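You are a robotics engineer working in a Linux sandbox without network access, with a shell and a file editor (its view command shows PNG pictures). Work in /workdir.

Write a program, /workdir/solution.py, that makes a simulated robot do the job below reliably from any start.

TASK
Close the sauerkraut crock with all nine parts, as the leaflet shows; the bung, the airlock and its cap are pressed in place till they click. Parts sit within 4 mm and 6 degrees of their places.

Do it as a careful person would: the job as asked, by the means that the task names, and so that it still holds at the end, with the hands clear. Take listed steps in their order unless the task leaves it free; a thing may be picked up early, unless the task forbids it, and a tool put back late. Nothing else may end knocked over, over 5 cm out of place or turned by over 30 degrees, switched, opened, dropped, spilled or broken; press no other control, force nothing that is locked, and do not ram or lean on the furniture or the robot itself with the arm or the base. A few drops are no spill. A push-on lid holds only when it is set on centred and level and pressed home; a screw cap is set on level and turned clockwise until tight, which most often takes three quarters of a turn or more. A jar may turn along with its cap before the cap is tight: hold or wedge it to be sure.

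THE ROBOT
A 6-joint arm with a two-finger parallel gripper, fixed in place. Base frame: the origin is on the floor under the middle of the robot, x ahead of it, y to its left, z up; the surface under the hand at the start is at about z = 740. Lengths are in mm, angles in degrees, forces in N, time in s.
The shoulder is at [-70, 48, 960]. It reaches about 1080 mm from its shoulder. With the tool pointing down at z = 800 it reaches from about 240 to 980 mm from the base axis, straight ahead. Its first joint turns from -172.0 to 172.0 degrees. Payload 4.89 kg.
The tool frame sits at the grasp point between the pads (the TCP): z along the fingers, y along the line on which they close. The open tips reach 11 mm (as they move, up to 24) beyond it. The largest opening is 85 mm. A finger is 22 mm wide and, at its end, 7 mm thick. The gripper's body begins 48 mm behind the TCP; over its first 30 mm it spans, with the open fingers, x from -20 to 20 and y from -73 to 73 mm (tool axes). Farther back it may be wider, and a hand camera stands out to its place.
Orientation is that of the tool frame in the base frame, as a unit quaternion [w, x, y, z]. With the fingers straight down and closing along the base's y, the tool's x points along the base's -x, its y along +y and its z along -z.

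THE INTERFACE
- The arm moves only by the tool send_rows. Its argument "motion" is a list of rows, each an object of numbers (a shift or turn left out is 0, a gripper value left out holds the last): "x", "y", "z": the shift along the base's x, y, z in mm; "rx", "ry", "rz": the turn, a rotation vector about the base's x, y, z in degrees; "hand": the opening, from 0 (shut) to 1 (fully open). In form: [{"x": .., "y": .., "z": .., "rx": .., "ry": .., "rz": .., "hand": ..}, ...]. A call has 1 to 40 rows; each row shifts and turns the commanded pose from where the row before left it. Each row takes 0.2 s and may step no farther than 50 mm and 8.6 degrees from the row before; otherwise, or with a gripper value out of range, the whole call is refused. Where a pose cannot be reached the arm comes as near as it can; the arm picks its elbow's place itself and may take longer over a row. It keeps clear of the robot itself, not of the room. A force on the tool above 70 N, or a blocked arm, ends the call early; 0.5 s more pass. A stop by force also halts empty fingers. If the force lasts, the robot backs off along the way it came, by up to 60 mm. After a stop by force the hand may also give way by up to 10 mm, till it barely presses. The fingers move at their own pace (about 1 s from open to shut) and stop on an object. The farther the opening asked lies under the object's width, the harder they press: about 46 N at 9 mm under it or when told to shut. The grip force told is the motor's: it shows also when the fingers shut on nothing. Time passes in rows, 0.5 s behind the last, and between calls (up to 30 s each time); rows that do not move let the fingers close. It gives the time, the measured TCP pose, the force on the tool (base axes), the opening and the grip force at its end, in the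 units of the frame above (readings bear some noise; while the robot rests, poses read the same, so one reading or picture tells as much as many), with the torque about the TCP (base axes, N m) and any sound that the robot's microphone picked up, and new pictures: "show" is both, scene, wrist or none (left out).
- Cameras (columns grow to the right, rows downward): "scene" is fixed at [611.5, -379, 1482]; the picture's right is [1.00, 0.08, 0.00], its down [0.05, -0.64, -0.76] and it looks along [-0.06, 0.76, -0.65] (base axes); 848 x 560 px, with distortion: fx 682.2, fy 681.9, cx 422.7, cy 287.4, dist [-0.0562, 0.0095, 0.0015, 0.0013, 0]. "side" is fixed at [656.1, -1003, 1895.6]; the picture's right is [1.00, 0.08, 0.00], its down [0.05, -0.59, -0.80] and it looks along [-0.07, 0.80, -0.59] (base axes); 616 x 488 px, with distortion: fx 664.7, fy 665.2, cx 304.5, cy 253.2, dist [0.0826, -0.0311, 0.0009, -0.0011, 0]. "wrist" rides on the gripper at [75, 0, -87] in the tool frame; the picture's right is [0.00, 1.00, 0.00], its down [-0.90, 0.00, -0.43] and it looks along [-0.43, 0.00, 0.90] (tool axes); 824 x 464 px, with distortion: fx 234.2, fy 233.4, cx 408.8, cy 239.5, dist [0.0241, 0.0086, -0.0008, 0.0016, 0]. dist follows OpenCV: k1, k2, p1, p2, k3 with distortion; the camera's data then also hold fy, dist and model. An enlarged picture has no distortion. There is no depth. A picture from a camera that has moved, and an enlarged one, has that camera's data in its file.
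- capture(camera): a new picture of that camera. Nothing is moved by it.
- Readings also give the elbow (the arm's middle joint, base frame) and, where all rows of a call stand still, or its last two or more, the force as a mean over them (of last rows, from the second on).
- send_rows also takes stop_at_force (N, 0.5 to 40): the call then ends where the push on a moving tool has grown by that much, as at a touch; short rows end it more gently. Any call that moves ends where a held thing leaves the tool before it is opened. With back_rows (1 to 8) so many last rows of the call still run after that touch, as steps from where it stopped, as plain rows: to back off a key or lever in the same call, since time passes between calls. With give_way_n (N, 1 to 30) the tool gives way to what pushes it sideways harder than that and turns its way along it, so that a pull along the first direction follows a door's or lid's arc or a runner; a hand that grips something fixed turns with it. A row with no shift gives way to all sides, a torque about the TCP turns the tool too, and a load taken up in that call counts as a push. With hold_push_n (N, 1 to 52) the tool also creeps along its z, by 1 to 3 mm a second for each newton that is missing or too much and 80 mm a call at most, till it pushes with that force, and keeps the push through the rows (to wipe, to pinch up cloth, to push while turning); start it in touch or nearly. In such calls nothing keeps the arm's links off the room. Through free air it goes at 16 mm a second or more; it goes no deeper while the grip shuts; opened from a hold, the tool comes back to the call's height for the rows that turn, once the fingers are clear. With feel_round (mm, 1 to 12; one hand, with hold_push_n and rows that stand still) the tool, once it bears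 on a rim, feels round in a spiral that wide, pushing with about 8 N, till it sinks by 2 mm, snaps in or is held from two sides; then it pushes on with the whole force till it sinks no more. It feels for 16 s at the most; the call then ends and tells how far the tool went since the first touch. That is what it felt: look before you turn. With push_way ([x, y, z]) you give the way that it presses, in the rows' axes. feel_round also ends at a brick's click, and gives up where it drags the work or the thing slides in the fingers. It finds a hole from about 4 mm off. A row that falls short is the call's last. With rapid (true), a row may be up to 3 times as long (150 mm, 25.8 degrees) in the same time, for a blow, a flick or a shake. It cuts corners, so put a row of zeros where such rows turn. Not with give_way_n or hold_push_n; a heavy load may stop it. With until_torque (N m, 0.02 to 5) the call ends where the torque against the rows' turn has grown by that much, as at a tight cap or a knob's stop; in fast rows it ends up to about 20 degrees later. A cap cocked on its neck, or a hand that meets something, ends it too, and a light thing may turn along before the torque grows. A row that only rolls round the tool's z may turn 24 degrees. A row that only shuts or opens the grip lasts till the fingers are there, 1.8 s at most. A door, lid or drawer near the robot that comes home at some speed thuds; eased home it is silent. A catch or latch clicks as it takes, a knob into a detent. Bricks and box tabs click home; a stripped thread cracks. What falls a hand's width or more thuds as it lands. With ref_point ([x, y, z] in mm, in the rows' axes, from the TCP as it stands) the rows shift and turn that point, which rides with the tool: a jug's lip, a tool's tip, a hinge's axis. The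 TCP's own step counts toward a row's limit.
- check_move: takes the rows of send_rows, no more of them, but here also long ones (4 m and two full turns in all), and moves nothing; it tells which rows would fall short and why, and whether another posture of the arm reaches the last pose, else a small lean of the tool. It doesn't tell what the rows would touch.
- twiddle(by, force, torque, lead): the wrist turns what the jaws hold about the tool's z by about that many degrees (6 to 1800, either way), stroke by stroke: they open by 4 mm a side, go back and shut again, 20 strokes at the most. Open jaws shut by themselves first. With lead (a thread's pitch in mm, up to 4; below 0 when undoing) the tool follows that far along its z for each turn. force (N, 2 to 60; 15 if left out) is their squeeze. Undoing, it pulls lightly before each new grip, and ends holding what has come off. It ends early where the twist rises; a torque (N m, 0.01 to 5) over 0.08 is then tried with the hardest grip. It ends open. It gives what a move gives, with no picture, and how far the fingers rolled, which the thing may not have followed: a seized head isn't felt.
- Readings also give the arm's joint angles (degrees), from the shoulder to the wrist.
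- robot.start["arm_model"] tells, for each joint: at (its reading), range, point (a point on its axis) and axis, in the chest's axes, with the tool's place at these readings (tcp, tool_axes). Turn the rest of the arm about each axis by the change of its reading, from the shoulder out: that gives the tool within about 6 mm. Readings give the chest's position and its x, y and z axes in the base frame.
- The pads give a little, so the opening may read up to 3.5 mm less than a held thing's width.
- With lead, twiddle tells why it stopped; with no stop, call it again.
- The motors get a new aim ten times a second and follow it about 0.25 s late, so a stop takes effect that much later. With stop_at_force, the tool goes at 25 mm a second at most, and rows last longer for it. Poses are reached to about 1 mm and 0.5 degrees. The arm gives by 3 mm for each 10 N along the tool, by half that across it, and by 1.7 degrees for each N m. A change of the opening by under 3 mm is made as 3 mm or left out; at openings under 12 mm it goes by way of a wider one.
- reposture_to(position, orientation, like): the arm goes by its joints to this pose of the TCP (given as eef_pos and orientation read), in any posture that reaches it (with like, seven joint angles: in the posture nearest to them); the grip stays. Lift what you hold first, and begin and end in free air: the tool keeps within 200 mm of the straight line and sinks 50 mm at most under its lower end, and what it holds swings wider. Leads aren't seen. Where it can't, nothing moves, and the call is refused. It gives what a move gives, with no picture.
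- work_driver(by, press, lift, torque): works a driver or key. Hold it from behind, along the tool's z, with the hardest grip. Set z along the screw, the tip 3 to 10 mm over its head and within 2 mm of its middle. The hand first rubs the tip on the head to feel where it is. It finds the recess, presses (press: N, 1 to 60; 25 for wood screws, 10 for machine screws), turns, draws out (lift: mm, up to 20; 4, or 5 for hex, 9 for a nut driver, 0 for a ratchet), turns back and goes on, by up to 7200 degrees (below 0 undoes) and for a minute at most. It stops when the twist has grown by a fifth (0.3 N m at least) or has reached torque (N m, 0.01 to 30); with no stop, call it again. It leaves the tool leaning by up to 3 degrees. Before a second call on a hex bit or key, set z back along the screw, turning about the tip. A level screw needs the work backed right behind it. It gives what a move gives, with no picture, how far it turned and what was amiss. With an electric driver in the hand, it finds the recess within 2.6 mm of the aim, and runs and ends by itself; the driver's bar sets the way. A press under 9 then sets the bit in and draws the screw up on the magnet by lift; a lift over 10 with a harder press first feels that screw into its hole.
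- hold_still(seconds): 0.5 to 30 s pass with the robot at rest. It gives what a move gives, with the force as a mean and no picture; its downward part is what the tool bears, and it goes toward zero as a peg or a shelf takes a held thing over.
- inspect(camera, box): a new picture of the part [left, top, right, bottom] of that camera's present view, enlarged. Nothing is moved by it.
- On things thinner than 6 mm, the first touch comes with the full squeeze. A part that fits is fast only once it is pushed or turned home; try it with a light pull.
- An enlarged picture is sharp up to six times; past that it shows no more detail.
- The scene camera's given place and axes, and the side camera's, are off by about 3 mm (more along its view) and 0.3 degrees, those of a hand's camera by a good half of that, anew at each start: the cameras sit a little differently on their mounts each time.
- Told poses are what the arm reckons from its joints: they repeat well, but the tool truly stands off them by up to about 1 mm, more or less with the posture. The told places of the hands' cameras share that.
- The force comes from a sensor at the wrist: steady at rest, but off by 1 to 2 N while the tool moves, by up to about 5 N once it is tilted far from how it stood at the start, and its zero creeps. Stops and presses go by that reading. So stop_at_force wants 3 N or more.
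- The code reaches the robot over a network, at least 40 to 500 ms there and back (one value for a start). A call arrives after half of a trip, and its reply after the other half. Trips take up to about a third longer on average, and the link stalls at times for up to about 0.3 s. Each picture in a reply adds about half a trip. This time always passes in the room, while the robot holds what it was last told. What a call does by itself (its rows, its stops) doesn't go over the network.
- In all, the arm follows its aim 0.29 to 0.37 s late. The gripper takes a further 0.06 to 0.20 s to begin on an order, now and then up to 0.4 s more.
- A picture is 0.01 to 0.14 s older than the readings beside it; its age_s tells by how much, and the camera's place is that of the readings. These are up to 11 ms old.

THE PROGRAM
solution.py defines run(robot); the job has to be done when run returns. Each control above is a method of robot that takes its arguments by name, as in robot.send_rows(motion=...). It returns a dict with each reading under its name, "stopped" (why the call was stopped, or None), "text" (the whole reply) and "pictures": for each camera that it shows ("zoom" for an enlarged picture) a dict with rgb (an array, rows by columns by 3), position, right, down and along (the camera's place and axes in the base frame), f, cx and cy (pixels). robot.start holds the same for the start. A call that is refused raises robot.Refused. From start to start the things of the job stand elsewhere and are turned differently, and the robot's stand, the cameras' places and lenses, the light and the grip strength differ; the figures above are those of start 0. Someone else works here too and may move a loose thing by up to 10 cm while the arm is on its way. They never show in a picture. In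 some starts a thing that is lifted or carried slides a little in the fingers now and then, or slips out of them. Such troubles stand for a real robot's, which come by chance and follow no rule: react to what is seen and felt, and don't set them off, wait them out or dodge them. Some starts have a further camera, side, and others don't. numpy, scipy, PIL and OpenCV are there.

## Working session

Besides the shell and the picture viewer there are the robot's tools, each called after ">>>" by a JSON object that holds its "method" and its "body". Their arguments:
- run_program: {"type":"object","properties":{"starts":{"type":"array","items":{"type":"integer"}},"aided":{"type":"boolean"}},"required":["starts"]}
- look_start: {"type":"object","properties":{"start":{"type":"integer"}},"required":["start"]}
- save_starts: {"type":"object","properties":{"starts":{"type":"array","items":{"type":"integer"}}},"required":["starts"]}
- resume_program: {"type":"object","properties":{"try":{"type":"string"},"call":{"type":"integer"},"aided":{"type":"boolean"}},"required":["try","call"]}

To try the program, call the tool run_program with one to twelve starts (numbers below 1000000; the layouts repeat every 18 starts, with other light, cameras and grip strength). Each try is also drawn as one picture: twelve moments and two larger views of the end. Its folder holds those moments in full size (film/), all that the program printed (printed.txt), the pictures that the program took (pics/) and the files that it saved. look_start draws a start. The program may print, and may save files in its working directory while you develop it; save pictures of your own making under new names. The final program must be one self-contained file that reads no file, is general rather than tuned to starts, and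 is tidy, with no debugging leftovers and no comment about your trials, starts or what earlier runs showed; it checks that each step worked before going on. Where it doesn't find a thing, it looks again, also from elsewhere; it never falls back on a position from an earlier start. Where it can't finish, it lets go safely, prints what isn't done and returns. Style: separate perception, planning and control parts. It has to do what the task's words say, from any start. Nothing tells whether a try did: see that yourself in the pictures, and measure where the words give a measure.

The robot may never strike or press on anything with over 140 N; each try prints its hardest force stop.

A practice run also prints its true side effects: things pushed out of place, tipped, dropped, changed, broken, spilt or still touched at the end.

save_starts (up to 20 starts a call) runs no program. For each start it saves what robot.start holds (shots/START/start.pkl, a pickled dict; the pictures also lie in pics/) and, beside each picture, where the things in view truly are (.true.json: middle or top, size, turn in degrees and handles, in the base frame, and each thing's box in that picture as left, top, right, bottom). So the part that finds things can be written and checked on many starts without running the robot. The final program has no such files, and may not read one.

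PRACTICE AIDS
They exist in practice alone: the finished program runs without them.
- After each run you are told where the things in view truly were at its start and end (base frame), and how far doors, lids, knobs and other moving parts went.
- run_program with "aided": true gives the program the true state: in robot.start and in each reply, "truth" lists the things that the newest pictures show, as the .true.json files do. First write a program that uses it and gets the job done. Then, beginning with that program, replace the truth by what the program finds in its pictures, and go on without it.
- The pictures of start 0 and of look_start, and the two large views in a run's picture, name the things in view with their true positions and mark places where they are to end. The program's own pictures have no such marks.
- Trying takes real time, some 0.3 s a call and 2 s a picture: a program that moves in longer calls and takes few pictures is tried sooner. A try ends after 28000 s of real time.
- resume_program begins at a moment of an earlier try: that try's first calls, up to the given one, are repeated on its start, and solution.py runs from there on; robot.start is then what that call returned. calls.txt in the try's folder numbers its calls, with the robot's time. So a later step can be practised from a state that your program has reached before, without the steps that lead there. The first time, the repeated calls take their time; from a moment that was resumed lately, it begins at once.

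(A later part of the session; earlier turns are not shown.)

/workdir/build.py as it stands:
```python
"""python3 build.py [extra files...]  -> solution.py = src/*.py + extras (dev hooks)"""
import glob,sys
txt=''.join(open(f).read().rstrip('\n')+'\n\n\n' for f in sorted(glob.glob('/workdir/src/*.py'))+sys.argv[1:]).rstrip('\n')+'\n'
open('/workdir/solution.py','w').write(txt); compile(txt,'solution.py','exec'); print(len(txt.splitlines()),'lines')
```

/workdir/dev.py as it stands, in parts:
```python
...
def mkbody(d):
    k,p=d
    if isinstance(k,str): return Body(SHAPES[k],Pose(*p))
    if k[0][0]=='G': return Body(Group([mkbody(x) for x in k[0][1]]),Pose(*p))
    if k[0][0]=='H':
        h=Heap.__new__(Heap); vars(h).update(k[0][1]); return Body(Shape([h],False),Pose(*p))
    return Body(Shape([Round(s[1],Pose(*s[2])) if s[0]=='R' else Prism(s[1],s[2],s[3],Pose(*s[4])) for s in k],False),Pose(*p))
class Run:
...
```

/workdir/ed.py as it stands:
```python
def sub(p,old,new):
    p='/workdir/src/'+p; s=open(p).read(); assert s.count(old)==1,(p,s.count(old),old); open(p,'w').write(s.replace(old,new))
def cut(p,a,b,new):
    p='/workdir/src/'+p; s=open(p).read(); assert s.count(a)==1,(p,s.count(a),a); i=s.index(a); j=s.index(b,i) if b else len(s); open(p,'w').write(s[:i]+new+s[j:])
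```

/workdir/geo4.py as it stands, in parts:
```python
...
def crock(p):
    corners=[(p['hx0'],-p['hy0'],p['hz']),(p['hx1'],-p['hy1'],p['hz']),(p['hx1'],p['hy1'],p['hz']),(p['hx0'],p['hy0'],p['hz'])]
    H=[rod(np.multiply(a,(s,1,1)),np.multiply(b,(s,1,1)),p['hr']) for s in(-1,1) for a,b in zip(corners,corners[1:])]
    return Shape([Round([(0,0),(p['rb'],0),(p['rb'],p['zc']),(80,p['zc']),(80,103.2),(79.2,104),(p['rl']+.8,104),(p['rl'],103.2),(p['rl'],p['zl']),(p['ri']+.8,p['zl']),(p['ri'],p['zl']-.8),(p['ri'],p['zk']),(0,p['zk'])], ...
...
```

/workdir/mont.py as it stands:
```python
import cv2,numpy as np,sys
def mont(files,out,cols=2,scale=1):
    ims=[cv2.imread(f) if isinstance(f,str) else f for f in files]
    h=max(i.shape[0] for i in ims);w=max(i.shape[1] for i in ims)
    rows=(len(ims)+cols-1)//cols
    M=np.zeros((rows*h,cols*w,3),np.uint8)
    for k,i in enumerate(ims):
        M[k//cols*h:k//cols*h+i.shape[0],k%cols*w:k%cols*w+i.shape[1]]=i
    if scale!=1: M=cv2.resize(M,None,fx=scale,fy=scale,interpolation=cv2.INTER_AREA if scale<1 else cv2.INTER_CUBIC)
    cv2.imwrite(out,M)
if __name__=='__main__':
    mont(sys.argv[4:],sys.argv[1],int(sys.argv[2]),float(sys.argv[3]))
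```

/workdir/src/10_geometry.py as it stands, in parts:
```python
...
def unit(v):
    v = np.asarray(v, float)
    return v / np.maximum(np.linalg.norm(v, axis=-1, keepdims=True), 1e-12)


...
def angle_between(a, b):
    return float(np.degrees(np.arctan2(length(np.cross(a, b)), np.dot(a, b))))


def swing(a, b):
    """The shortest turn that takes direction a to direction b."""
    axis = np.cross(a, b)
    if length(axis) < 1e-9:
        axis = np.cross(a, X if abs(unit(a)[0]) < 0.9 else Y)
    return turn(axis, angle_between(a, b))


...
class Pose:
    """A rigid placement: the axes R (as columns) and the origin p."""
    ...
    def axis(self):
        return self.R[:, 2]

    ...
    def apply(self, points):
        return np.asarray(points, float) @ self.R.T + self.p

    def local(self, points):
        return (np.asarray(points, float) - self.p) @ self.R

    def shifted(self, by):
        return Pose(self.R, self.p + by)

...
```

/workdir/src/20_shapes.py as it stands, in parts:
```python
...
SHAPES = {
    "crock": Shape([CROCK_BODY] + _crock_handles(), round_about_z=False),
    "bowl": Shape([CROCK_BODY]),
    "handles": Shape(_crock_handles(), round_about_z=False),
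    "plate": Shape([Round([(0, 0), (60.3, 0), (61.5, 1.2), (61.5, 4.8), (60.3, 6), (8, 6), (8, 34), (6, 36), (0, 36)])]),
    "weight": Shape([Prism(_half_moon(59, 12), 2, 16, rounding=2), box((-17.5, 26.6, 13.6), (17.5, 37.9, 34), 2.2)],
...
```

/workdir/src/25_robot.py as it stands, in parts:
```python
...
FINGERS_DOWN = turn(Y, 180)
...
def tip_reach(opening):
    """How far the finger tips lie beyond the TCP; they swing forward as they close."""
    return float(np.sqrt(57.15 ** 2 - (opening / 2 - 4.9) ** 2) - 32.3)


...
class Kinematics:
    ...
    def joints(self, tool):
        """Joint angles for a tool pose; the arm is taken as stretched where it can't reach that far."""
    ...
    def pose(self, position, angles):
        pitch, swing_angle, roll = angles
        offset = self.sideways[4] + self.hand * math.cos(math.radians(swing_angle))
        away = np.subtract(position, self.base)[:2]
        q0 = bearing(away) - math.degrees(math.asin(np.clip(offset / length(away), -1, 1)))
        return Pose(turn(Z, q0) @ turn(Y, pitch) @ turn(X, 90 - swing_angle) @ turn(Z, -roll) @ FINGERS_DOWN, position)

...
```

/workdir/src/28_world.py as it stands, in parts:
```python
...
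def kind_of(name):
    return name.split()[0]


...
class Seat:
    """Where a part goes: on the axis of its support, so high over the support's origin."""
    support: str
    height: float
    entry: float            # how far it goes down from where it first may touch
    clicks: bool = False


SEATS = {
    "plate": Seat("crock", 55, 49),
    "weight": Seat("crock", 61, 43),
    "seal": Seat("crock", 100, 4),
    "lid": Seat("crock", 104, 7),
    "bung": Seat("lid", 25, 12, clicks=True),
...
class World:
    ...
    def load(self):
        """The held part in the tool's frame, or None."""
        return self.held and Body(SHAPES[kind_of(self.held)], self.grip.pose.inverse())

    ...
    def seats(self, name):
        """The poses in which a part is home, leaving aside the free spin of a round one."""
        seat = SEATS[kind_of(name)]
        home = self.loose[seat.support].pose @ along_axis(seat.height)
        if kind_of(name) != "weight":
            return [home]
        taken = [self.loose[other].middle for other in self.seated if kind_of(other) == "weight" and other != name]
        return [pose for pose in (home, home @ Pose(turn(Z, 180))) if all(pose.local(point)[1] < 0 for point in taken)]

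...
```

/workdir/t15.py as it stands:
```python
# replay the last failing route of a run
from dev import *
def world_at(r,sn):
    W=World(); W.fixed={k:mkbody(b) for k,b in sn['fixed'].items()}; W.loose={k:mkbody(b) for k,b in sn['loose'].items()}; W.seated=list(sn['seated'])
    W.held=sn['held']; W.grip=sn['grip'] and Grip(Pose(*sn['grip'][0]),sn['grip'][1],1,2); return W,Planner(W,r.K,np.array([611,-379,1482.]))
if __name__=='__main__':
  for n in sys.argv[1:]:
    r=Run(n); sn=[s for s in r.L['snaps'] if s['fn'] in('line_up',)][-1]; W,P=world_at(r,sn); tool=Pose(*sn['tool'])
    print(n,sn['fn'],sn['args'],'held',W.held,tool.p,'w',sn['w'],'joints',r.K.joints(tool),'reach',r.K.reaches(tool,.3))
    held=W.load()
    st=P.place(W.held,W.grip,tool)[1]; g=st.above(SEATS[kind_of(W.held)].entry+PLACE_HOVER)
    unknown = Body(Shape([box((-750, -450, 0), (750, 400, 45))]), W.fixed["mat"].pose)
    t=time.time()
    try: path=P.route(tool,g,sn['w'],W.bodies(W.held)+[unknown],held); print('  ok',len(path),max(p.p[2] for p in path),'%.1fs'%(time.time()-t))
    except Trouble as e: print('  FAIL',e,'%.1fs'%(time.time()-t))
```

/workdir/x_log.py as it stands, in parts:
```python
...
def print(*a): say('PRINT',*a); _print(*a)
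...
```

```bash
cd /workdir && ls runs/025_start61 runs/025_start61/film | head -40; ls *.py | tr '\n' ' '; python3 - <<'E'
import pickle
T=pickle.load(open('truths.pkl','rb'))
for i in range(18): print(i,{k:v for k,v in T[i]['crock'].items() if k in('centre','yaw','tilt','foot_top_z')})
E
```

```text
runs/025_start61:
calls.txt
film
film.png
log.pkl
log.txt
pics
printed.txt
solution.py

runs/025_start61/film:
00_0s.png
01_61s.png
02_79s.png
03_110s.png
04_139s.png
05_180s.png
06_215s.png
07_273s.png
08_341s.png
09_432s.png
10_506s.png
11_615s.png
build.py dev.py ed.py explib.py geo.py geo2.py geo3.py geo4.py geo5.py geo6.py mont.py show.py solution.py t1.py t10.py t11.py t12.py t13.py t14.py t15.py t16.py t17.py t18.py t2.py t3.py t4.py t5.py t6.py t7.py t8.py t9.py x_collect.py x_e.py x_fault.py x_log.py x_resume.py x_truth.py xh.py 0 {'centre': [521.0, 354.0, 800.0], 'yaw': -143.0, 'tilt': 7, 'foot_top_z': [736.0, 865.0]}
1 {'centre': [523.0, 523.0, 804.0], 'yaw': -45.0, 'tilt': 0, 'foot_top_z': [752.0, 856.0]}
2 {'centre': [417.0, 559.0, 804.0], 'yaw': -45.0, 'tilt': 0, 'foot_top_z': [752.0, 856.0]}
3 {'centre': [597.0, 550.0, 804.0], 'yaw': 87.0, 'tilt': 0, 'foot_top_z': [752.0, 856.0]}
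4 {'centre': [459.0, 271.0, 800.0], 'yaw': 58.0, 'tilt': 7, 'foot_top_z': [735.0, 865.0]}
5 {'centre': [531.0, 473.0, 804.0], 'yaw': -29.0, 'tilt': 0, 'foot_top_z': [752.0, 856.0]}
6 {'centre': [558.0, 443.0, 804.0], 'yaw': -45.0, 'tilt': 0, 'foot_top_z': [752.0, 856.0]}
7 {'centre': [446.0, 391.0, 803.0], 'yaw': 131.0, 'tilt': 10, 'foot_top_z': [738.0, 869.0]}
8 {'centre': [505.0, 315.0, 802.0], 'yaw': 35.0, 'tilt': 8, 'foot_top_z': [735.0, 868.0]}
9 {'centre': [639.0, 424.0, 804.0], 'yaw': -139.0, 'tilt': 0, 'foot_top_z': [752.0, 856.0]}
10 {'centre': [573.0, 499.0, 804.0], 'yaw': 65.0, 'tilt': 0, 'foot_top_z': [752.0, 856.0]}
11 {'centre': [410.0, 388.0, 804.0], 'yaw': -52.0, 'tilt': 0, 'foot_top_z': [752.0, 856.0]}
12 {'centre': [585.0, 293.0, 801.0], 'yaw': 116.0, 'tilt': 7, 'foot_top_z': [736.0, 866.0]}
13 {'centre': [523.0, 453.0, 804.0], 'yaw': -45.0, 'tilt': 0, 'foot_top_z': [752.0, 856.0]}
14 {'centre': [599.0, 402.0, 804.0], 'yaw': -144.0, 'tilt': 0, 'foot_top_z': [752.0, 856.0]}
15 {'centre': [559.0, 629.0, 804.0], 'yaw': -45.0, 'tilt': 0, 'foot_top_z': [752.0, 856.0]}
16 {'centre': [483.0, 499.0, 804.0], 'yaw': -132.0, 'tilt': 0, 'foot_top_z': [752.0, 856.0]}
17 {'centre': [488.0, 559.0, 804.0], 'yaw': -45.0, 'tilt': 0, 'foot_top_z': [752.0, 856.0]}
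```

```bash
cd /workdir && export OMP_NUM_THREADS=1 && python3 - <<'E'
from dev import *
for n in ('022_start54','022_start58','025_start61','025_start62','025_start66','017_start48','018_start36','018_start40','018_start43'):
    r=Run(n); out=[]
    S=[s for s in r.L['snaps'] if s['fn'] in('install','retire')]
    last={}
    for s in S:
        c=mkbody(s['loose']['crock']).pose; down=c.R.T@-Z; down[2]=0; down=unit(down); side=np.cross(Z,down)
        for k in s['seated']:
            b=mkbody(s['loose'][k]); o=c.local(b.middle); o[2]=0
            if 'weight' in k: o[1]-=np.sign(o[1])*35.5
            t='%.1f,%.1f'%(o@down,o@side)
            if k not in last or abs(o@down-last[k])>0.25: out.append(k[:2]+k[-1]+' '+t)
            last[k]=o@down
    print(n,'tilt %.1f'%angle_between(c.axis,Z),' | '.join(out))
for n in ('024_start36','024_start47','024_start52'):
    r=Run(n); T={}
    for l in r.L['views']:
        for t in l['truth'] or []: T[t['name']]=t
    print(n,{k:(v['centre'],v.get('tilt')) for k,v in T.items() if 'airlock' in k or 'crock' in k})
E
python3 -c "
exec(open('/workdir/dev.py').read()); print(SHAPES['weight'].middle,SHAPES['weight'].size)"
```

```text
022_start54 tilt 7.1 ple -0.0,0.5 | we1 0.1,0.9 | we2 0.0,0.3 | sel 0.2,0.4 | lid 0.0,0.5 | bug 0.2,0.4 | aik 0.3,0.0 | flt 3.0,-0.2 | cap 0.5,-0.1
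022_start58 tilt 7.3 ple 0.7,-0.0 | we1 0.2,0.8 | we2 -0.4,-1.0 | sel -0.1,-0.3 | lid -0.8,1.3
025_start61 tilt 9.5 ple -0.3,0.4 | we1 0.2,0.7 | we2 -0.8,0.2 | sel 0.0,0.6 | lid 0.5,0.6 | bug 0.5,0.6 | aik 0.4,0.7 | flt 3.2,0.7 | cap 0.5,0.5
025_start62 tilt 8.0 ple -0.6,-1.7 | we1 0.8,0.1 | we2 -0.3,-0.1 | sel -1.1,0.3 | lid -0.5,0.3 | bug -0.5,0.0 | aik -0.7,-0.0 | flt 1.5,-0.4 | cap -0.3,0.4
025_start66 tilt 7.1 ple 0.3,-1.1 | we1 -0.3,1.2 | we2 1.0,-2.0 | we1 -0.6,1.5 | sel 0.2,-0.2 | lid 0.4,-0.4 | bug 0.5,-0.3 | aik 0.2,0.0 | aik 0.6,0.1 | flt 2.2,2.9 | cap 0.2,0.7
017_start48 tilt 6.9 ple -0.4,0.3 | we1 0.1,0.2 | we2 0.3,-1.3 | sel -0.0,0.4 | lid 0.2,0.4 | bug 0.3,0.1 | aik 0.0,0.1 | aik 0.4,0.1 | flt -0.4,1.0 | cap 0.2,0.0
018_start36 tilt 6.9 ple 1.0,0.7 | we1 0.9,-0.2 | we2 0.3,-0.2 | we1 1.1,-0.5 | sel 0.1,-0.4 | lid -0.2,0.8 | bug -0.0,0.9
018_start40 tilt 7.0 ple -0.1,0.6 | we1 0.3,-0.8 | we2 1.0,-0.7 | we1 0.7,-1.9 | sel -0.6,0.4 | lid 0.2,-0.3 | bug 0.1,0.1 | aik -0.3,-0.3 | flt 0.8,-1.0 | cap -0.3,0.1
018_start43 tilt 9.5 ple -0.1,-0.2 | we1 0.6,0.6 | we2 -0.2,0.6 | sel 0.7,0.2 | lid 1.0,0.3 | bug 1.0,0.4 | aik 1.1,0.4 | flt 2.5,1.4 | cap 0.9,0.7
024_start36 {'sauerkraut crock': ([520.0, 354.0, 800.0], 7), 'crock seal': ([515.0, 349.0, 853.0], 7), 'crock lid': ([514.0, 349.0, 870.0], 7), 'airlock float': ([508.0, 344.0, 925.0], 7), 'airlock': ([510.0, 345.0, 915.0], 7), 'airlock cap': ([535.0, 308.0, 873.0], 7), 'crock leaflet': ([650.0, 806.0, 873.0], 0)}
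024_start47 {'sauerkraut crock': ([410.0, 387.0, 804.0], 0), 'crock seal': ([409.0, 387.0, 857.0], 0), 'crock lid': ([410.0, 387.0, 874.0], 0), 'airlock float': ([411.0, 387.0, 929.0], 0), 'airlock': ([410.0, 387.0, 919.0], 0), 'airlock cap': ([410.0, 387.0, 951.0], 0), 'crock leaflet': ([509.0, 806.0, 873.0], 0)}
024_start52 {'sauerkraut crock': ([483.0, 499.0, 804.0], 0), 'crock seal': ([483.0, 499.0, 857.0], 0), 'crock lid': ([483.0, 499.0, 874.0], 0), 'airlock float': ([485.0, 499.0, 929.0], 0), 'airlock': ([483.0, 499.0, 919.0], 0), 'airlock cap': ([483.0, 499.0, 951.0], 0), 'crock leaflet': ([544.0, 771.0, 873.0], 0)}
[ 0.  35.5 17. ] [119.53  51.    34.  ]
```

>>> {"method": "look_start", "body": {"start": 61}}

```text
time: 0.0
eef_pos: [596.1, 86.5, 1131.4]
orientation: [0.0, -0.001, 1.0, -0.002]
ft_force: [0.0, 0.0, 0.0]
ft_torque: [0.0, 0.0, 0.0]
grip_width: 85.1
finger_force: 0.0
joint angles: [-5.1, 4.6, 0.0, 86.9, 91.6, 90.1, -5.1]
elbow: [95.1, 4.1, 1383.8]
chest position: [-0.2, 0.0, 960.1]
chest axes: [[1.0, 0.0002, 0.0], [-0.0002, 1.0, 0.0], [0.0, 0.0, 1.0]]
pictures: runs/026_start61/pics/000_scene.png, runs/026_start61/pics/000_wrist.png, runs/026_start61/pics/000_side.png
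```

```bash
cd /workdir && python3 - <<'E'
from ed import *
sub('28_world.py','''    clicks: bool = False
''','''    clicks: bool = False
    creep: float = 0.0      # on a slope it, or what it bears, creeps down by this much times the sine: aim that far up
''')
sub('28_world.py','Seat("crock", 61, 43)','Seat("crock", 61, 43, creep=12)')
sub('28_world.py','Seat("crock", 104, 7)','Seat("crock", 104, 7, creep=5)')
sub('28_world.py','''        if kind_of(name) != "weight":
''','''        home = home.shifted(seat.creep * (Z - home.axis[2] * home.axis))
        if kind_of(name) != "weight":
''')
E
awk '/^put float/{f=1} f' runs/025_start66/log.txt | grep -vE "^spot|^overv|^fetch" | cut -c1-190 | sed -n '14,40p'; for s in 025_start61 025_start63 022_start59 022_start60; do echo == $s; grep -nE -B4 -A2 "over 70|above 70|70 N|force" runs/$s/log.txt | grep -E -B4 -A2 "stopped in row.*force|70 N" | cut -c1-230; done
```

```text
  fit107 fit_body float v [93, 94] 0.58 [0.45, 0.71] mid [569.3 276.7 992.1] tilt 7.0 yaw 0.4 moved [-0.  -0.  -0.4] 0.4deg
  fit108 fit_body float v [93, 94] 0.49 [0.44, 0.53] mid [570.3 276.7 991.2] tilt 173.3 yaw -179.4 moved [ 1.  -0.  -0.8] 1.7deg
   #298 t573.0 rows 4 [  2.    1.3 -18.9]   -> [548.7 276.9 981.6] F [-1.9 -1.8  1.4] w 20.40 36.00  
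   #299 t574.5 rows 3 [-0.2  0.1  0.3]   -> [548.8 276.9 981.7] F [-1.7 -1.7  1.3] w 20.40 35.60  
   #300 t576.1 rows 3 [-0.3  0.1  0.2]   -> [548.8 276.9 981.7] F [-1.7 -1.7  1.3] w 20.40 35.60  
   #301 t577.6 rows 3 [-0.3  0.1  0.2]   -> [548.2 277.8 982.6] F [-1.5 -1.8  0.3] w 20.40 36.30  
   #302 t582.7 rows 21 [  2.2   1.  -20.6]  {'stop_at_force': 4} -> [550.3 277.5 961. ] F [-2.  -1.8  0.9] w 20.40 36.40  
   #303 t584.2 rows 2 [0. 0. 0.] hand 30.0  -> [550.3 277.5 961. ] F [-2.1 -1.6  1.4] w 29.60 0.00  
   #304 t585.8 rows 3 [-1.7 -1.3 17.9]   -> [548.5 276.6 979.3] F [-2.3 -1.9  0.2] w 29.60 0.20  
   #305 t587.7 rows 5 [-5.3 -4.3 55.2]   -> [ 543.   272.  1034.6] F [-1.8 -2.5 -0.3] w 29.60 0.00  
   #306 t589.9 rows 2 [0. 0. 0.] hand 85.0  -> [ 543.   272.  1034.5] F [-1.9 -2.5 -0.5] w 85.30 0.00  
secure float [call 306, cpu 114]
see_at_seat float [call 306, cpu 114]
  fit109 fit_body other v [95, 96] 0.69 [0.65, 0.72] mid [580.5 287.6 848.3] tilt 7.1 yaw 116.5 moved [-0.6  0.2 -0.7] 0.1deg
  fit110 fit_body airlock v [95, 96] 0.67 [0.65, 0.76] mid [574.7 281.9 914. ] tilt 7.5 yaw 32.0 moved [-0.3 -0.1  0. ] 0.2deg
  fit111 fit_body float v [95, 96] 0.00 [] mid [576.2 281.1 923.8] tilt 7.6 yaw 0.5 moved [0. 0. 0.] 0.0deg
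  fit112 fit_body float v [95, 96] 0.00 [] mid [576.2 281.1 923.8] tilt 7.6 yaw 0.5 moved [0. 0. 0.] 0.0deg
   => float False [ 2.5 -0.3  0.2]
TROUBLE in secure it isn't in its seat
PRINT float: it isn't in its seat
recover float it isn't in its seat [call 308, cpu 114]
   #309 t592.2 rows 2 [0. 0. 0.] hand 85.0  -> [ 543.   272.  1034.5] F [-1.8 -2.5 -0.5] w 85.30 0.10  
study float [call 309, cpu 114]
   #310 t603.0 rows 29 [16.8 -7.3 -5.1]   -> [ 560.   265.  1029.9] F [-0.5  0.3 -0.1] w 85.30 0.00  
  fit113 recognise float v [97, 98] 0.78 [0.75, 0.81] mid [573.1 278.  923.8] tilt 7.4 yaw 0.7 
see_at_seat float [call 312, cpu 119]
  fit114 fit_body other v [99, 100] 0.70 [0.72, 0.67] mid [580.8 287.4 848.5] tilt 7.4 yaw 116.5 moved [ 0.3 -0.1  0.2] 0.3deg
== 025_start61
318-   #204 t380.1 rows 3 [ 0.2  0.3 -2.5]   -> [430.3 373.7 931.7] F [-2.3 -3.9 11.5] w 7.20 0.00  
319-   #205 t381.5 rows 3 [ 0.1  0.1 -2.5]   -> [430.4 373.7 931.5] F [-3.  -4.3 15.4] w 7.20 0.00  
320-   #206 t382.9 rows 3 [ 0.1  0.1 -2.5]   -> [430.7 374.  930.7] F [-3.6 -4.6 19.9] w 7.20 0.00  
321-   #207 t384.4 rows 3 [ 0.1  0.1 -2.5]   -> [430.8 374.  930.1] F [-4.8 -4.5 24.9] w 7.20 0.10  
322:   #208 t385.5 rows 3 [ 0.   0.2 -2.5]   -> [430.7 374.3 926.4] F [-13.8 -10.7  42.9] w 7.20 0.40 stopped in row 3: the force on the tool passed its limit at 70 N (the readings are from after the st {'heard': 'snap'}
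323-   #209 t387.8 rows 7 [-2.9 -2.5 15.9]   -> [428.6 372.2 942. ] F [-0.1 -0.2 -0.2] w 7.20 0.00  
324-   #210 t389.1 rows 3 [-2.  -1.8 17.8]   -> [426.3 370.  959.8] F [ 0.1 -0.4 -0.2] w 7.20 0.00  
== 025_start63
362-   #230 t482.8 rows 3 [-0.1 -0.1 -2.5]   -> [637.4 423.7 935.2] F [-0.6  1.   9.7] w 7.20 0.00  
363-   #231 t484.5 rows 3 [-0.1  0.1 -2.5]   -> [637.6 423.7 934.7] F [-2.  -0.9 13.3] w 7.20 0.10  
364-   #232 t486.1 rows 3 [-0.3 -0.1 -2.5]   -> [637.2 423.7 934.2] F [-2.1  0.6 16.7] w 7.20 0.10  
365-   #233 t487.8 rows 3 [-0.3  0.  -2.5]   -> [637.  423.7 933.7] F [-0.4  0.3 20.2] w 7.20 0.10  
366:   #234 t489.2 rows 3 [-0.1  0.  -2.5]   -> [637.1 423.3 929.5] F [-2.3  0.7 25.6] w 7.20 0.20 stopped in row 3: the force on the tool passed its limit at 70 N (the readings are from after the st {'heard': 'snap'}
367-   #235 t491.3 rows 5 [-0.2  0.   9.3]   -> [637.2 423.6 938.3] F [-0.1  0.1 -0.1] w 7.20 0.00  
368-   #236 t492.9 rows 3 [ 0.2  0.  18. ]   -> [637.2 423.5 956.1] F [ 0.1  0.1 -0.2] w 7.20 0.10  
== 022_start59
316-   #203 t360.2 rows 3 [-0.2 -0.1 -2.5]   -> [532.2 474.7 934.5] F [-3.3 -1.1 14.1] w 7.60 0.10  
317-   #204 t361.5 rows 3 [-0.2 -0.2 -2.5]   -> [531.8 474.4 933.8] F [-1.8  2.  18.9] w 7.60 0.10  
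318-   #205 t362.9 rows 3 [-0.1  0.2 -2.5]   -> [531.7 474.5 933.3] F [-2.1 -0.2 22.9] w 7.60 0.10  
319-   #206 t364.5 rows 3 [-0.1 -0.1 -2.5]   -> [531.7 474.5 932.9] F [-2.5 -0.9 26.9] w 7.60 0.00  
320:   #207 t365.6 rows 3 [-0.1 -0.2 -2.5]   -> [532.2 474.7 929.4] F [-2.5  0.7  1.8] w 7.60 0.30 stopped in row 2: the force on the tool passed its limit at 70 N (the readings are from after the st {'heard': 'snap'}
321-   #208 t366.9 rows 3 [-0.1  0.   1.1]   -> [532.4 474.9 930.5] F [-1.4  0.5 -0.2] w 7.60 0.10  
322-   #209 t368.3 rows 3 [-0.1 -0.2 18. ]   -> [532.1 474.7 948.1] F [-0.3  0.3 -1.1] w 7.60 0.00  
== 022_start60
319-   #206 t370.4 rows 3 [-0.1 -0.1 -2.5]   -> [557.1 444.8 934.7] F [-1.5 -0.4 19.6] w 7.20 0.70  
320-   #207 t371.9 rows 3 [-0.1 -0.1 -2.5]   -> [557.1 444.8 934.3] F [-1.6 -0.7 23.7] w 7.20 0.10  
321-   #208 t373.3 rows 3 [-0.2 -0.1 -2.5]   -> [557.1 444.7 933.8] F [-2.2  1.  27.8] w 7.20 0.40  
322-   #209 t374.8 rows 3 [-0.2  0.1 -2.5]   -> [557.1 444.9 933.4] F [-2.7 -1.1 31.9] w 7.20 0.40  
323:   #210 t375.9 rows 3 [-0.3 -0.2 -2.5]   -> [557.2 444.5 929.7] F [-3.5 -1.5 39.4] w 7.20 0.90 stopped in row 3: the force on the tool passed its limit at 70 N (the readings are from after the st {'heard': 'snap'}
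324-   #211 t378.0 rows 6 [-0.4 -0.2 14.3]   -> [556.8 444.8 943.7] F [-0.3  0.5 -0. ] w 7.20 0.10  
325-   #212 t379.4 rows 3 [ 0.4 -0.3 18. ]   -> [557.6 444.1 961.5] F [-0.5  0.3 -0.6] w 7.20 0.00  
```

```bash
cd /workdir && python3 build.py x_log.py; cat > chk.py <<'E'
# usage: paste end positions: start crock(x y z yaw) plate w1(x y z yaw) w2 seal lid float bung airlock cap
import sys,numpy as np
TILT={0:7.0,4:7.2,7:9.6,8:8.0,12:7.0}
for line in sys.stdin:
    v=[float(x) for x in line.replace(',',' ').replace('|',' ').split()]
    if not v: continue
    s=int(v[0]); t=np.radians(TILT.get(s%18,0)); ax=np.array([-np.sin(t)/2**.5,-np.sin(t)/2**.5,np.cos(t)]); c=np.array(v[1:4]); yaw=np.radians(v[4]); v=v[5:]
    x=np.array([np.cos(yaw),np.sin(yaw),0]); x[2]=-(x@ax)/ax[2]; x/=np.linalg.norm(x); y=np.cross(ax,x); out=[]
    for n,h in zip('plate w w seal lid float bung airlock cap'.split(),(21,26,26,53.3,70.5,125,89,115,146.6)):
        p=np.array(v[:3])-c-h*ax; v=v[3:]; e=''
        if n=='w': p-=35.5*np.sign(p@y)*y; e='/%.0f'%abs((v[0]-np.degrees(yaw)+90)%180-90); v=v[1:]
        out.append('%s %.1f%s'%(n,np.linalg.norm(p),e))
    print(s,' '.join(out))
E
```

```text
2346 lines
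```

>>> {"method": "run_program", "body": {"starts": [69,71,72,73,76,79,80,84]}}

```text
start 69: the program ran to its end; ended at 703 s after 342 calls; force stops 0; side effects: none; picture: runs/027_start69/film.png
truly, at the start (base frame, mm): sauerkraut crock middle [558.0, 629.0, 804.0], turned -45.0 degrees; press plate middle [479.0, 805.0, 770.0], turned -45.0 degrees; half-moon weight middle [382.0, 565.0, 764.0], turned -167.0 degrees; half-moon weight middle [401.0, 932.0, 769.0], turned -45.0 degrees; crock seal middle [307.0, 817.0, 757.0], turned -45.0 degrees; crock lid middle [820.0, 532.0, 770.0], turned 23.0 degrees; airlock float middle [648.0, 303.0, 751.0], turned -52.0 degrees; rubber bung middle [669.0, 414.0, 764.0], turned -112.0 degrees; airlock middle [831.0, 308.0, 786.0], turned -45.0 degrees; airlock cap middle [735.0, 246.0, 755.0], turned 58.0 degrees
truly, at the end (base frame, mm): sauerkraut crock middle [559.0, 630.0, 804.0], turned -45.0 degrees; press plate middle [558.0, 630.0, 825.0], turned -53.0 degrees; half-moon weight middle [532.0, 604.0, 830.0], turned 135.0 degrees; half-moon weight middle [583.0, 655.0, 830.0], turned -44.0 degrees; crock seal middle [559.0, 630.0, 857.0], turned 2.0 degrees; crock lid middle [559.0, 629.0, 874.0], turned 100.0 degrees; airlock float middle [559.0, 629.0, 929.0], turned -55.0 degrees; rubber bung middle [559.0, 629.0, 893.0], turned -45.0 degrees; airlock middle [559.0, 629.0, 919.0], turned -12.0 degrees; airlock cap middle [559.0, 629.0, 951.0], turned 170.0 degrees
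The crock is closed.

start 71: the program ran to its end; ended at 562 s after 336 calls; force stops 1, the hardest at 70 N; side effects: none; picture: runs/027_start71/film.png
truly, at the start (base frame, mm): sauerkraut crock middle [488.0, 559.0, 804.0], turned -45.0 degrees; press plate middle [409.0, 734.0, 770.0], turned -45.0 degrees; half-moon weight middle [308.0, 466.0, 763.0], turned -140.0 degrees; half-moon weight middle [331.0, 861.0, 769.0], turned -45.0 degrees; crock seal middle [237.0, 746.0, 757.0], turned -45.0 degrees; crock lid middle [767.0, 455.0, 770.0], turned -70.0 degrees; airlock float middle [815.0, 219.0, 751.0], turned 43.0 degrees; rubber bung middle [712.0, 129.0, 752.0], turned 128.0 degrees; airlock middle [566.0, 180.0, 758.0], turned 108.0 degrees; airlock cap middle [500.0, 175.0, 746.0], turned 154.0 degrees; checked towel middle [109.0, 916.0, 764.0], its own corners [[-25.0, 904.0, 745.0], [86.0, 902.0, 741.0], [187.0, 1005.0, 741.0], [209.0, 863.0, 742.0]], 16% lying open
truly, at the end (base frame, mm): sauerkraut crock middle [488.0, 559.0, 804.0], turned -45.0 degrees; press plate middle [488.0, 559.0, 825.0], turned -58.0 degrees; half-moon weight middle [463.0, 532.0, 830.0], turned 136.0 degrees; half-moon weight middle [513.0, 584.0, 830.0], turned -45.0 degrees; crock seal middle [489.0, 559.0, 857.0], turned -34.0 degrees; crock lid middle [488.0, 559.0, 874.0], turned -131.0 degrees; airlock float middle [487.0, 559.0, 929.0], turned 85.0 degrees; rubber bung middle [488.0, 559.0, 893.0], turned 117.0 degrees; airlock middle [488.0, 559.0, 919.0], turned 50.0 degrees; airlock cap middle [488.0, 559.0, 951.0], turned 134.0 degrees; checked towel middle [109.0, 916.0, 764.0], its own corners [[-25.0, 904.0,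 745.0], [86.0, 902.0, 741.0], [187.0, 1005.0, 741.0], [209.0, 863.0, 742.0]], 16% lying open
The crock is closed.

start 72: the program ran to its end; ended at 698 s after 390 calls; force stops 0; side effects: none; picture: runs/027_start72/film.png
truly, at the start (base frame, mm): sauerkraut crock middle [521.0, 354.0, 800.0], turned -143.0 degrees; press plate middle [515.0, 699.0, 770.0], turned -45.0 degrees; half-moon weight middle [603.0, 550.0, 769.0], turned -11.0 degrees; half-moon weight middle [392.0, 814.0, 769.0], turned 80.0 degrees; crock seal middle [348.0, 595.0, 757.0], turned -172.0 degrees; crock lid middle [948.0, 344.0, 770.0], turned -25.0 degrees; airlock float middle [658.0, 289.0, 769.0], turned -153.0 degrees; rubber bung middle [852.0, 128.0, 752.0], turned -116.0 degrees; airlock middle [702.0, 332.0, 770.0], turned 140.0 degrees; airlock cap middle [740.0, 153.0, 752.0], turned -73.0 degrees
truly, at the end (base frame, mm): sauerkraut crock middle [521.0, 354.0, 800.0], turned -143.0 degrees; press plate middle [517.0, 351.0, 821.0], turned -71.0 degrees; half-moon weight middle [496.0, 379.0, 827.0], turned 37.0 degrees; half-moon weight middle [540.0, 323.0, 826.0], turned -143.0 degrees; crock seal middle [517.0, 350.0, 854.0], turned 155.0 degrees; crock lid middle [514.0, 348.0, 870.0], turned -125.0 degrees; airlock float middle [509.0, 343.0, 924.0], turned -59.0 degrees; rubber bung middle [513.0, 347.0, 889.0], turned -123.0 degrees; airlock middle [511.0, 344.0, 915.0], turned 75.0 degrees; airlock cap middle [508.0, 342.0, 947.0], turned -39.0 degrees
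weight 1: stopped in row 1: the held thing left the tool; the commanded pose is now the measured one
weight 1: stopped in row 5: the held thing left the tool; the commanded pose is now the measured one
weight 1: stopped in row 4: the held thing left the tool; the commanded pose is now the measured one
The crock is closed.

start 73: the program ran to its end; ended at 598 s after 351 calls; force stops 0; side effects: none; picture: runs/027_start73/film.png
truly, at the start (base frame, mm): sauerkraut crock middle [523.0, 523.0, 804.0], turned -45.0 degrees; press plate middle [444.0, 699.0, 770.0], turned -45.0 degrees; half-moon weight middle [379.0, 481.0, 769.0], turned -55.0 degrees; half-moon weight middle [366.0, 826.0, 769.0], turned -45.0 degrees; crock seal middle [218.0, 653.0, 757.0], turned -123.0 degrees; crock lid middle [775.0, 468.0, 770.0], turned -126.0 degrees; airlock float middle [597.0, 219.0, 757.0], turned 94.0 degrees; rubber bung middle [768.0, 153.0, 764.0], turned 113.0 degrees; airlock middle [683.0, 219.0, 770.0], turned -139.0 degrees; airlock cap middle [637.0, 265.0, 758.0], turned 166.0 degrees; green work board middle [544.0, 502.0, 754.0], turned -45.0 degrees
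truly, at the end (base frame, mm): sauerkraut crock middle [523.0, 523.0, 804.0], turned -45.0 degrees; press plate middle [523.0, 524.0, 825.0], turned -21.0 degrees; half-moon weight middle [498.0, 498.0, 830.0], turned 135.0 degrees; half-moon weight middle [548.0, 548.0, 830.0], turned -44.0 degrees; crock seal middle [523.0, 523.0, 857.0], turned -175.0 degrees; crock lid middle [524.0, 524.0, 874.0], turned -22.0 degrees; airlock float middle [523.0, 523.0, 929.0], turned 174.0 degrees; rubber bung middle [524.0, 524.0, 893.0], turned 106.0 degrees; airlock middle [524.0, 524.0, 919.0], turned -26.0 degrees; airlock cap middle [524.0, 524.0, 951.0], turned -152.0 degrees; green work board middle [544.0, 502.0, 754.0], turned -45.0 degrees
The crock is closed.

start 76: the program ran to its end; ended at 693 s after 372 calls; force stops 0; side effects: none; picture: runs/027_start76/film.png
truly, at the start (base frame, mm): sauerkraut crock middle [459.0, 271.0, 800.0], turned 58.0 degrees; press plate middle [556.0, 476.0, 770.0], turned 68.0 degrees; half-moon weight middle [375.0, 450.0, 769.0], turned 130.0 degrees; half-moon weight middle [402.0, 720.0, 769.0], turned -45.0 degrees; crock seal middle [308.0, 605.0, 757.0], turned -45.0 degrees; crock lid middle [762.0, 342.0, 770.0], turned 167.0 degrees; airlock float middle [672.0, 214.0, 769.0], turned -109.0 degrees; rubber bung middle [706.0, 33.0, 752.0], turned 41.0 degrees; airlock middle [688.0, 101.0, 770.0], turned -88.0 degrees; airlock cap middle [791.0, 44.0, 758.0], turned 72.0 degrees; green work board middle [580.0, 396.0, 754.0], turned -45.0 degrees
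truly, at the end (base frame, mm): sauerkraut crock middle [459.0, 271.0, 800.0], turned 58.0 degrees; press plate middle [456.0, 269.0, 821.0], turned 62.0 degrees; half-moon weight middle [427.0, 287.0, 825.0], turned 58.0 degrees; half-moon weight middle [487.0, 249.0, 827.0], turned -122.0 degrees; crock seal middle [455.0, 266.0, 853.0], turned -84.0 degrees; crock lid middle [453.0, 266.0, 870.0], turned 180.0 degrees; airlock float middle [448.0, 260.0, 924.0], turned -41.0 degrees; rubber bung middle [452.0, 264.0, 889.0], turned 44.0 degrees; airlock middle [449.0, 262.0, 915.0], turned -90.0 degrees; airlock cap middle [447.0, 259.0, 948.0], turned 67.0 degrees; green work board middle [580.0, 396.0, 754.0], turned -45.0 degrees
bung: the fingers met something
airlock: it isn't where it was; looking again
cap: it can't be reached from above
cap: it can't be reached from above
cap: it can't be reached from above
cap: it can't be reached from above
cap: it can't be reached from above
cap: it can't be reached from above
cap: it can't be reached from above
cap: it can't be reached from above
Stopping: gave up on the cap.
Not done: cap.

start 79: the program ran to its end; ended at 752 s after 338 calls; force stops 1, the hardest at 70 N; side effects: none; picture: runs/027_start79/film.png
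truly, at the start (base frame, mm): sauerkraut crock middle [446.0, 391.0, 803.0], turned 131.0 degrees; press plate middle [539.0, 567.0, 770.0], turned 69.0 degrees; half-moon weight middle [346.0, 581.0, 769.0], turned 46.0 degrees; half-moon weight middle [331.0, 861.0, 769.0], turned -45.0 degrees; crock seal middle [237.0, 746.0, 757.0], turned -45.0 degrees; crock lid middle [802.0, 421.0, 770.0], turned -70.0 degrees; airlock float middle [605.0, 200.0, 757.0], turned -175.0 degrees; rubber bung middle [631.0, 261.0, 764.0], turned 116.0 degrees; airlock middle [657.0, 355.0, 770.0], turned 150.0 degrees; airlock cap middle [492.0, 221.0, 746.0], turned -55.0 degrees; yellow t-shirt middle [889.0, 116.0, 772.0], its own corners (two of the hem, then the upper outer ends) [[948.0, 63.0, 741.0], [891.0, 108.0, 741.0], [924.0, 220.0, 741.0], [874.0, 23.0, 741.0]], the middle of its top edge [846.0, 191.0, 745.0], 20% lying open
truly, at the end (base frame, mm): sauerkraut crock middle [445.0, 390.0, 803.0], turned 131.0 degrees; press plate middle [441.0, 385.0, 823.0], turned 121.0 degrees; half-moon weight middle [415.0, 363.0, 823.0], turned 132.0 degrees; half-moon weight middle [466.0, 408.0, 834.0], turned -48.0 degrees; crock seal middle [438.0, 383.0, 856.0], turned -91.0 degrees; crock lid middle [438.0, 381.0, 873.0], turned 49.0 degrees; airlock float middle [431.0, 374.0, 926.0], turned -179.0 degrees; rubber bung middle [436.0, 379.0, 891.0], turned 146.0 degrees; airlock middle [433.0, 376.0, 917.0], turned -12.0 degrees; airlock cap middle [429.0, 372.0, 948.0], turned -16.0 degrees; yellow t-shirt middle [889.0, 116.0, 772.0], its own corners (two of the hem, then the upper outer ends) [[948.0, 63.0, 741.0], [891.0, 108.0, 741.0], [924.0, 220.0,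 741.0], [874.0, 23.0, 741.0]], the middle of its top edge [846.0, 191.0, 745.0], 20% lying open
The crock is closed.

start 80: the program ran to its end; ended at 575 s after 325 calls; force stops 0; side effects: none; picture: runs/027_start80/film.png
truly, at the start (base frame, mm): sauerkraut crock middle [505.0, 315.0, 802.0], turned 35.0 degrees; press plate middle [515.0, 628.0, 770.0], turned -45.0 degrees; half-moon weight middle [357.0, 419.0, 762.0], turned 28.0 degrees; half-moon weight middle [437.0, 755.0, 769.0], turned -45.0 degrees; crock seal middle [343.0, 640.0, 757.0], turned -45.0 degrees; crock lid middle [846.0, 357.0, 770.0], turned -16.0 degrees; airlock float middle [898.0, 101.0, 757.0], turned -44.0 degrees; rubber bung middle [681.0, 223.0, 764.0], turned -18.0 degrees; airlock middle [867.0, 58.0, 758.0], turned -33.0 degrees; airlock cap middle [643.0, 78.0, 746.0], turned -170.0 degrees
truly, at the end (base frame, mm): sauerkraut crock middle [504.0, 315.0, 802.0], turned 35.0 degrees; press plate middle [501.0, 312.0, 822.0], turned -70.0 degrees; half-moon weight middle [480.0, 339.0, 828.0], turned 36.0 degrees; half-moon weight middle [522.0, 284.0, 826.0], turned -144.0 degrees; crock seal middle [500.0, 310.0, 855.0], turned -53.0 degrees; crock lid middle [498.0, 308.0, 871.0], turned -14.0 degrees; airlock float middle [491.0, 302.0, 925.0], turned -29.0 degrees; rubber bung middle [496.0, 306.0, 890.0], turned 41.0 degrees; airlock middle [494.0, 304.0, 916.0], turned 60.0 degrees; airlock cap middle [491.0, 301.0, 947.0], turned 164.0 degrees
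The crock is closed.

start 84: the program ran to its end; ended at 772 s after 373 calls; force stops 0; side effects: none; picture: runs/027_start84/film.png
truly, at the start (base frame, mm): sauerkraut crock middle [585.0, 293.0, 801.0], turned 116.0 degrees; press plate middle [550.0, 663.0, 770.0], turned -45.0 degrees; half-moon weight middle [463.0, 425.0, 765.0], turned -153.0 degrees; half-moon weight middle [472.0, 791.0, 769.0], turned -45.0 degrees; crock seal middle [301.0, 613.0, 757.0], turned 142.0 degrees; crock lid middle [853.0, 393.0, 770.0], turned -133.0 degrees; airlock float middle [903.0, 95.0, 750.0], turned -134.0 degrees; rubber bung middle [742.0, 122.0, 752.0], turned -132.0 degrees; airlock middle [868.0, 196.0, 770.0], turned -34.0 degrees; airlock cap middle [812.0, 94.0, 754.0], turned -78.0 degrees
truly, at the end (base frame, mm): sauerkraut crock middle [585.0, 292.0, 801.0], turned 116.0 degrees; press plate middle [581.0, 288.0, 821.0], turned -59.0 degrees; half-moon weight middle [548.0, 273.0, 822.0], turned 114.0 degrees; half-moon weight middle [614.0, 305.0, 831.0], turned -64.0 degrees; crock seal middle [580.0, 288.0, 854.0], turned 40.0 degrees; crock lid middle [579.0, 287.0, 871.0], turned -138.0 degrees; airlock float middle [575.0, 282.0, 925.0], turned -177.0 degrees; rubber bung middle [577.0, 285.0, 889.0], turned -121.0 degrees; airlock middle [575.0, 283.0, 915.0], turned 0.0 degrees; airlock cap middle [572.0, 280.0, 947.0], turned 36.0 degrees
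float: it isn't in its seat
The crock is closed.
```

```bash
cd /workdir && export OMP_NUM_THREADS=1 && python3 chk.py <<'E'
72 521 354 800 -143 | 517 351 821 | 496 379 827 37 | 540 323 826 -143 | 517 350 854 | 514 348 870 | 509 343 924 | 513 347 889 | 511 344 915 | 508 342 947
76 459 271 800 58 | 456 269 821 | 427 287 825 58 | 487 249 827 -122 | 455 266 853 | 453 266 870 | 448 260 924 | 452 264 889 | 449 262 915 | 447 259 948
79 445 390 803 131 | 441 385 823 | 415 363 823 132 | 466 408 834 -48 | 438 383 856 | 438 381 873 | 431 374 926 | 436 379 891 | 433 376 917 | 429 372 948
80 504 315 802 35 | 501 312 822 | 480 339 828 36 | 522 284 826 -144 | 500 310 855 | 498 308 871 | 491 302 925 | 496 306 890 | 494 304 916 | 491 301 947
84 585 292 801 116 | 581 288 821 | 548 273 822 114 | 614 305 831 -64 | 580 288 854 | 579 287 871 | 575 282 925 | 577 285 889 | 575 283 915 | 572 280 947
E
python3 - <<'E'
from dev import *
from t15 import world_at
r=Run('027_start76'); sn=[s for s in r.L['snaps'] if s['fn']=='press_home'][-1]; W,P=world_at(r,sn); K=r.K
part=W.loose['cap']; axis=W.seats('cap')[0].axis; tip=part.pose.apply(12*Z)+tip_reach(14)*axis
t=Pose(swing(Z,axis)@FINGERS_DOWN,tip); print(K.base,tip,axis,K.joints(t),K.joints(t.shifted(60*axis)),K.joints(t.shifted(30*axis)))
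E
awk '/^install weight 1/{f=1} f' runs/027_start72/log.txt | grep -E "grip pitch|left the tool|hand [0-9]" | cut -c1-150 | head -24
```

```text
72 plate 2.5 w 1.8/0 w 0.9/0 seal 1.4 lid 0.9 float 1.3 bung 1.0 airlock 0.9 cap 1.7
76 plate 1.2 w 0.7/0 w 0.9/0 seal 0.8 lid 1.3 float 0.1 bung 1.4 airlock 1.5 cap 2.9
79 plate 3.0 w 1.2/1 w 3.1/1 seal 1.1 lid 1.6 float 1.5 bung 1.6 airlock 1.7 cap 1.5
80 plate 1.5 w 2.7/1 w 1.1/1 seal 1.3 lid 1.2 float 1.3 bung 0.8 airlock 1.4 cap 1.5
84 plate 3.2 w 3.4/2 w 0.5/0 seal 0.7 lid 1.1 float 1.1 bung 0.8 airlock 0.9 cap 0.9
[ 60.1   0.  960. ] [444.06 255.23 977.38] [-0.07 -0.1   0.99] [ 14.04  -5.23 121.79 122.03  85.16  14.27] [ 13.32  -9.66 116.17 111.92  85.09  13.56] [ 13.69  -7.65 119.12 116.9   85.12  13.92]
   grip pitch 0 w 12 p [ 0.  32.3 44.8] lean 2 open 30
   #60 t116.8 rows 2 [0. 0. 0.] hand 30.0  -> [604.5 549.9 855.3] F [-0.6  0.4  0.5] w 30.50 0.00  
   #63 t122.7 rows 3 [0. 0. 0.] hand 2.0  -> [602.7 548.2 795.6] F [-0.5 -0.5  0.9] w 12.00 40.90  
   #65 t124.7 rows 5 [ 0.7  0.6 41.5]   -> [603.5 549.  817.2] F [-0.4  0.1 -0.4] w 2.50 0.00 stopped in row 1: the held thing left the tool; the comm
TROUBLE in take stopped in row 1: the held thing left the tool; the commanded pose is now the measured one
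PRINT weight 1: stopped in row 1: the held thing left the tool; the commanded pose is now the measured one
recover weight 1 stopped in row 1: the held thing left the tool; the commanded pose is now the measured one [call 65, cpu 63]
   #68 t129.9 rows 2 [0. 0. 0.] hand 85.0  -> [602.6 548.8 855.6] F [-0.2  0.1 -0.3] w 85.20 0.10  
   grip pitch 0 w 35 p [-0.  32.3 43.4] lean 2 open 53
   #78 t156.8 rows 2 [0. 0. 0.] hand 53.0  -> [601.6 545.8 852.5] F [-0.6  0.4  0.4] w 53.20 0.00  
   #81 t162.9 rows 3 [0. 0. 0.] hand 25.0  -> [601.  548.1 794.5] F [-0.3 -0.1  1. ] w 36.00 45.70  
   #84 t168.0 rows 16 [-110.2 -176.    67.2]   -> [578.4 508.9 929.3] F [0.1 0.6 0. ] w 25.20 0.00 stopped in row 5: the held thing left the tool; the
TROUBLE in line_up stopped in row 5: the held thing left the tool; the commanded pose is now the measured one
PRINT weight 1: stopped in row 5: the held thing left the tool; the commanded pose is now the measured one
recover weight 1 stopped in row 5: the held thing left the tool; the commanded pose is now the measured one [call 84, cpu 77]
   #85 t169.9 rows 2 [0. 0. 0.] hand 85.0  -> [578.6 508.9 929.6] F [-0.1  0.7  0.3] w 85.20 0.00  
   grip pitch 12 w 12 p [ 4.1 32.3 46.6] lean 12 open 30
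   #95 t197.4 rows 2 [0. 0. 0.] hand 30.0  -> [606.4 549.4 855.9] F [-1.   0.4  0. ] w 29.50 0.00  
   #99 t204.9 rows 3 [0. 0. 0.] hand 2.0  -> [605.8 547.  797.3] F [-1.2  0.4  0. ] w 12.00 45.50  
   #100 t206.5 rows 4 [ 0.2  0.6 18. ]   -> [606.4 548.1 815.9] F [-0.9  0.6 -0.6] w 1.50 0.00 stopped in row 4: the held thing left the tool; the com
TROUBLE in take stopped in row 4: the held thing left the tool; the commanded pose is now the measured one
PRINT weight 1: stopped in row 4: the held thing left the tool; the commanded pose is now the measured one
recover weight 1 stopped in row 4: the held thing left the tool; the commanded pose is now the measured one [call 100, cpu 91]
   #103 t211.6 rows 2 [0. 0. 0.] hand 85.0  -> [606.6 549.3 857.5] F [-1.   0.1 -0.9] w 85.20 0.10  
```

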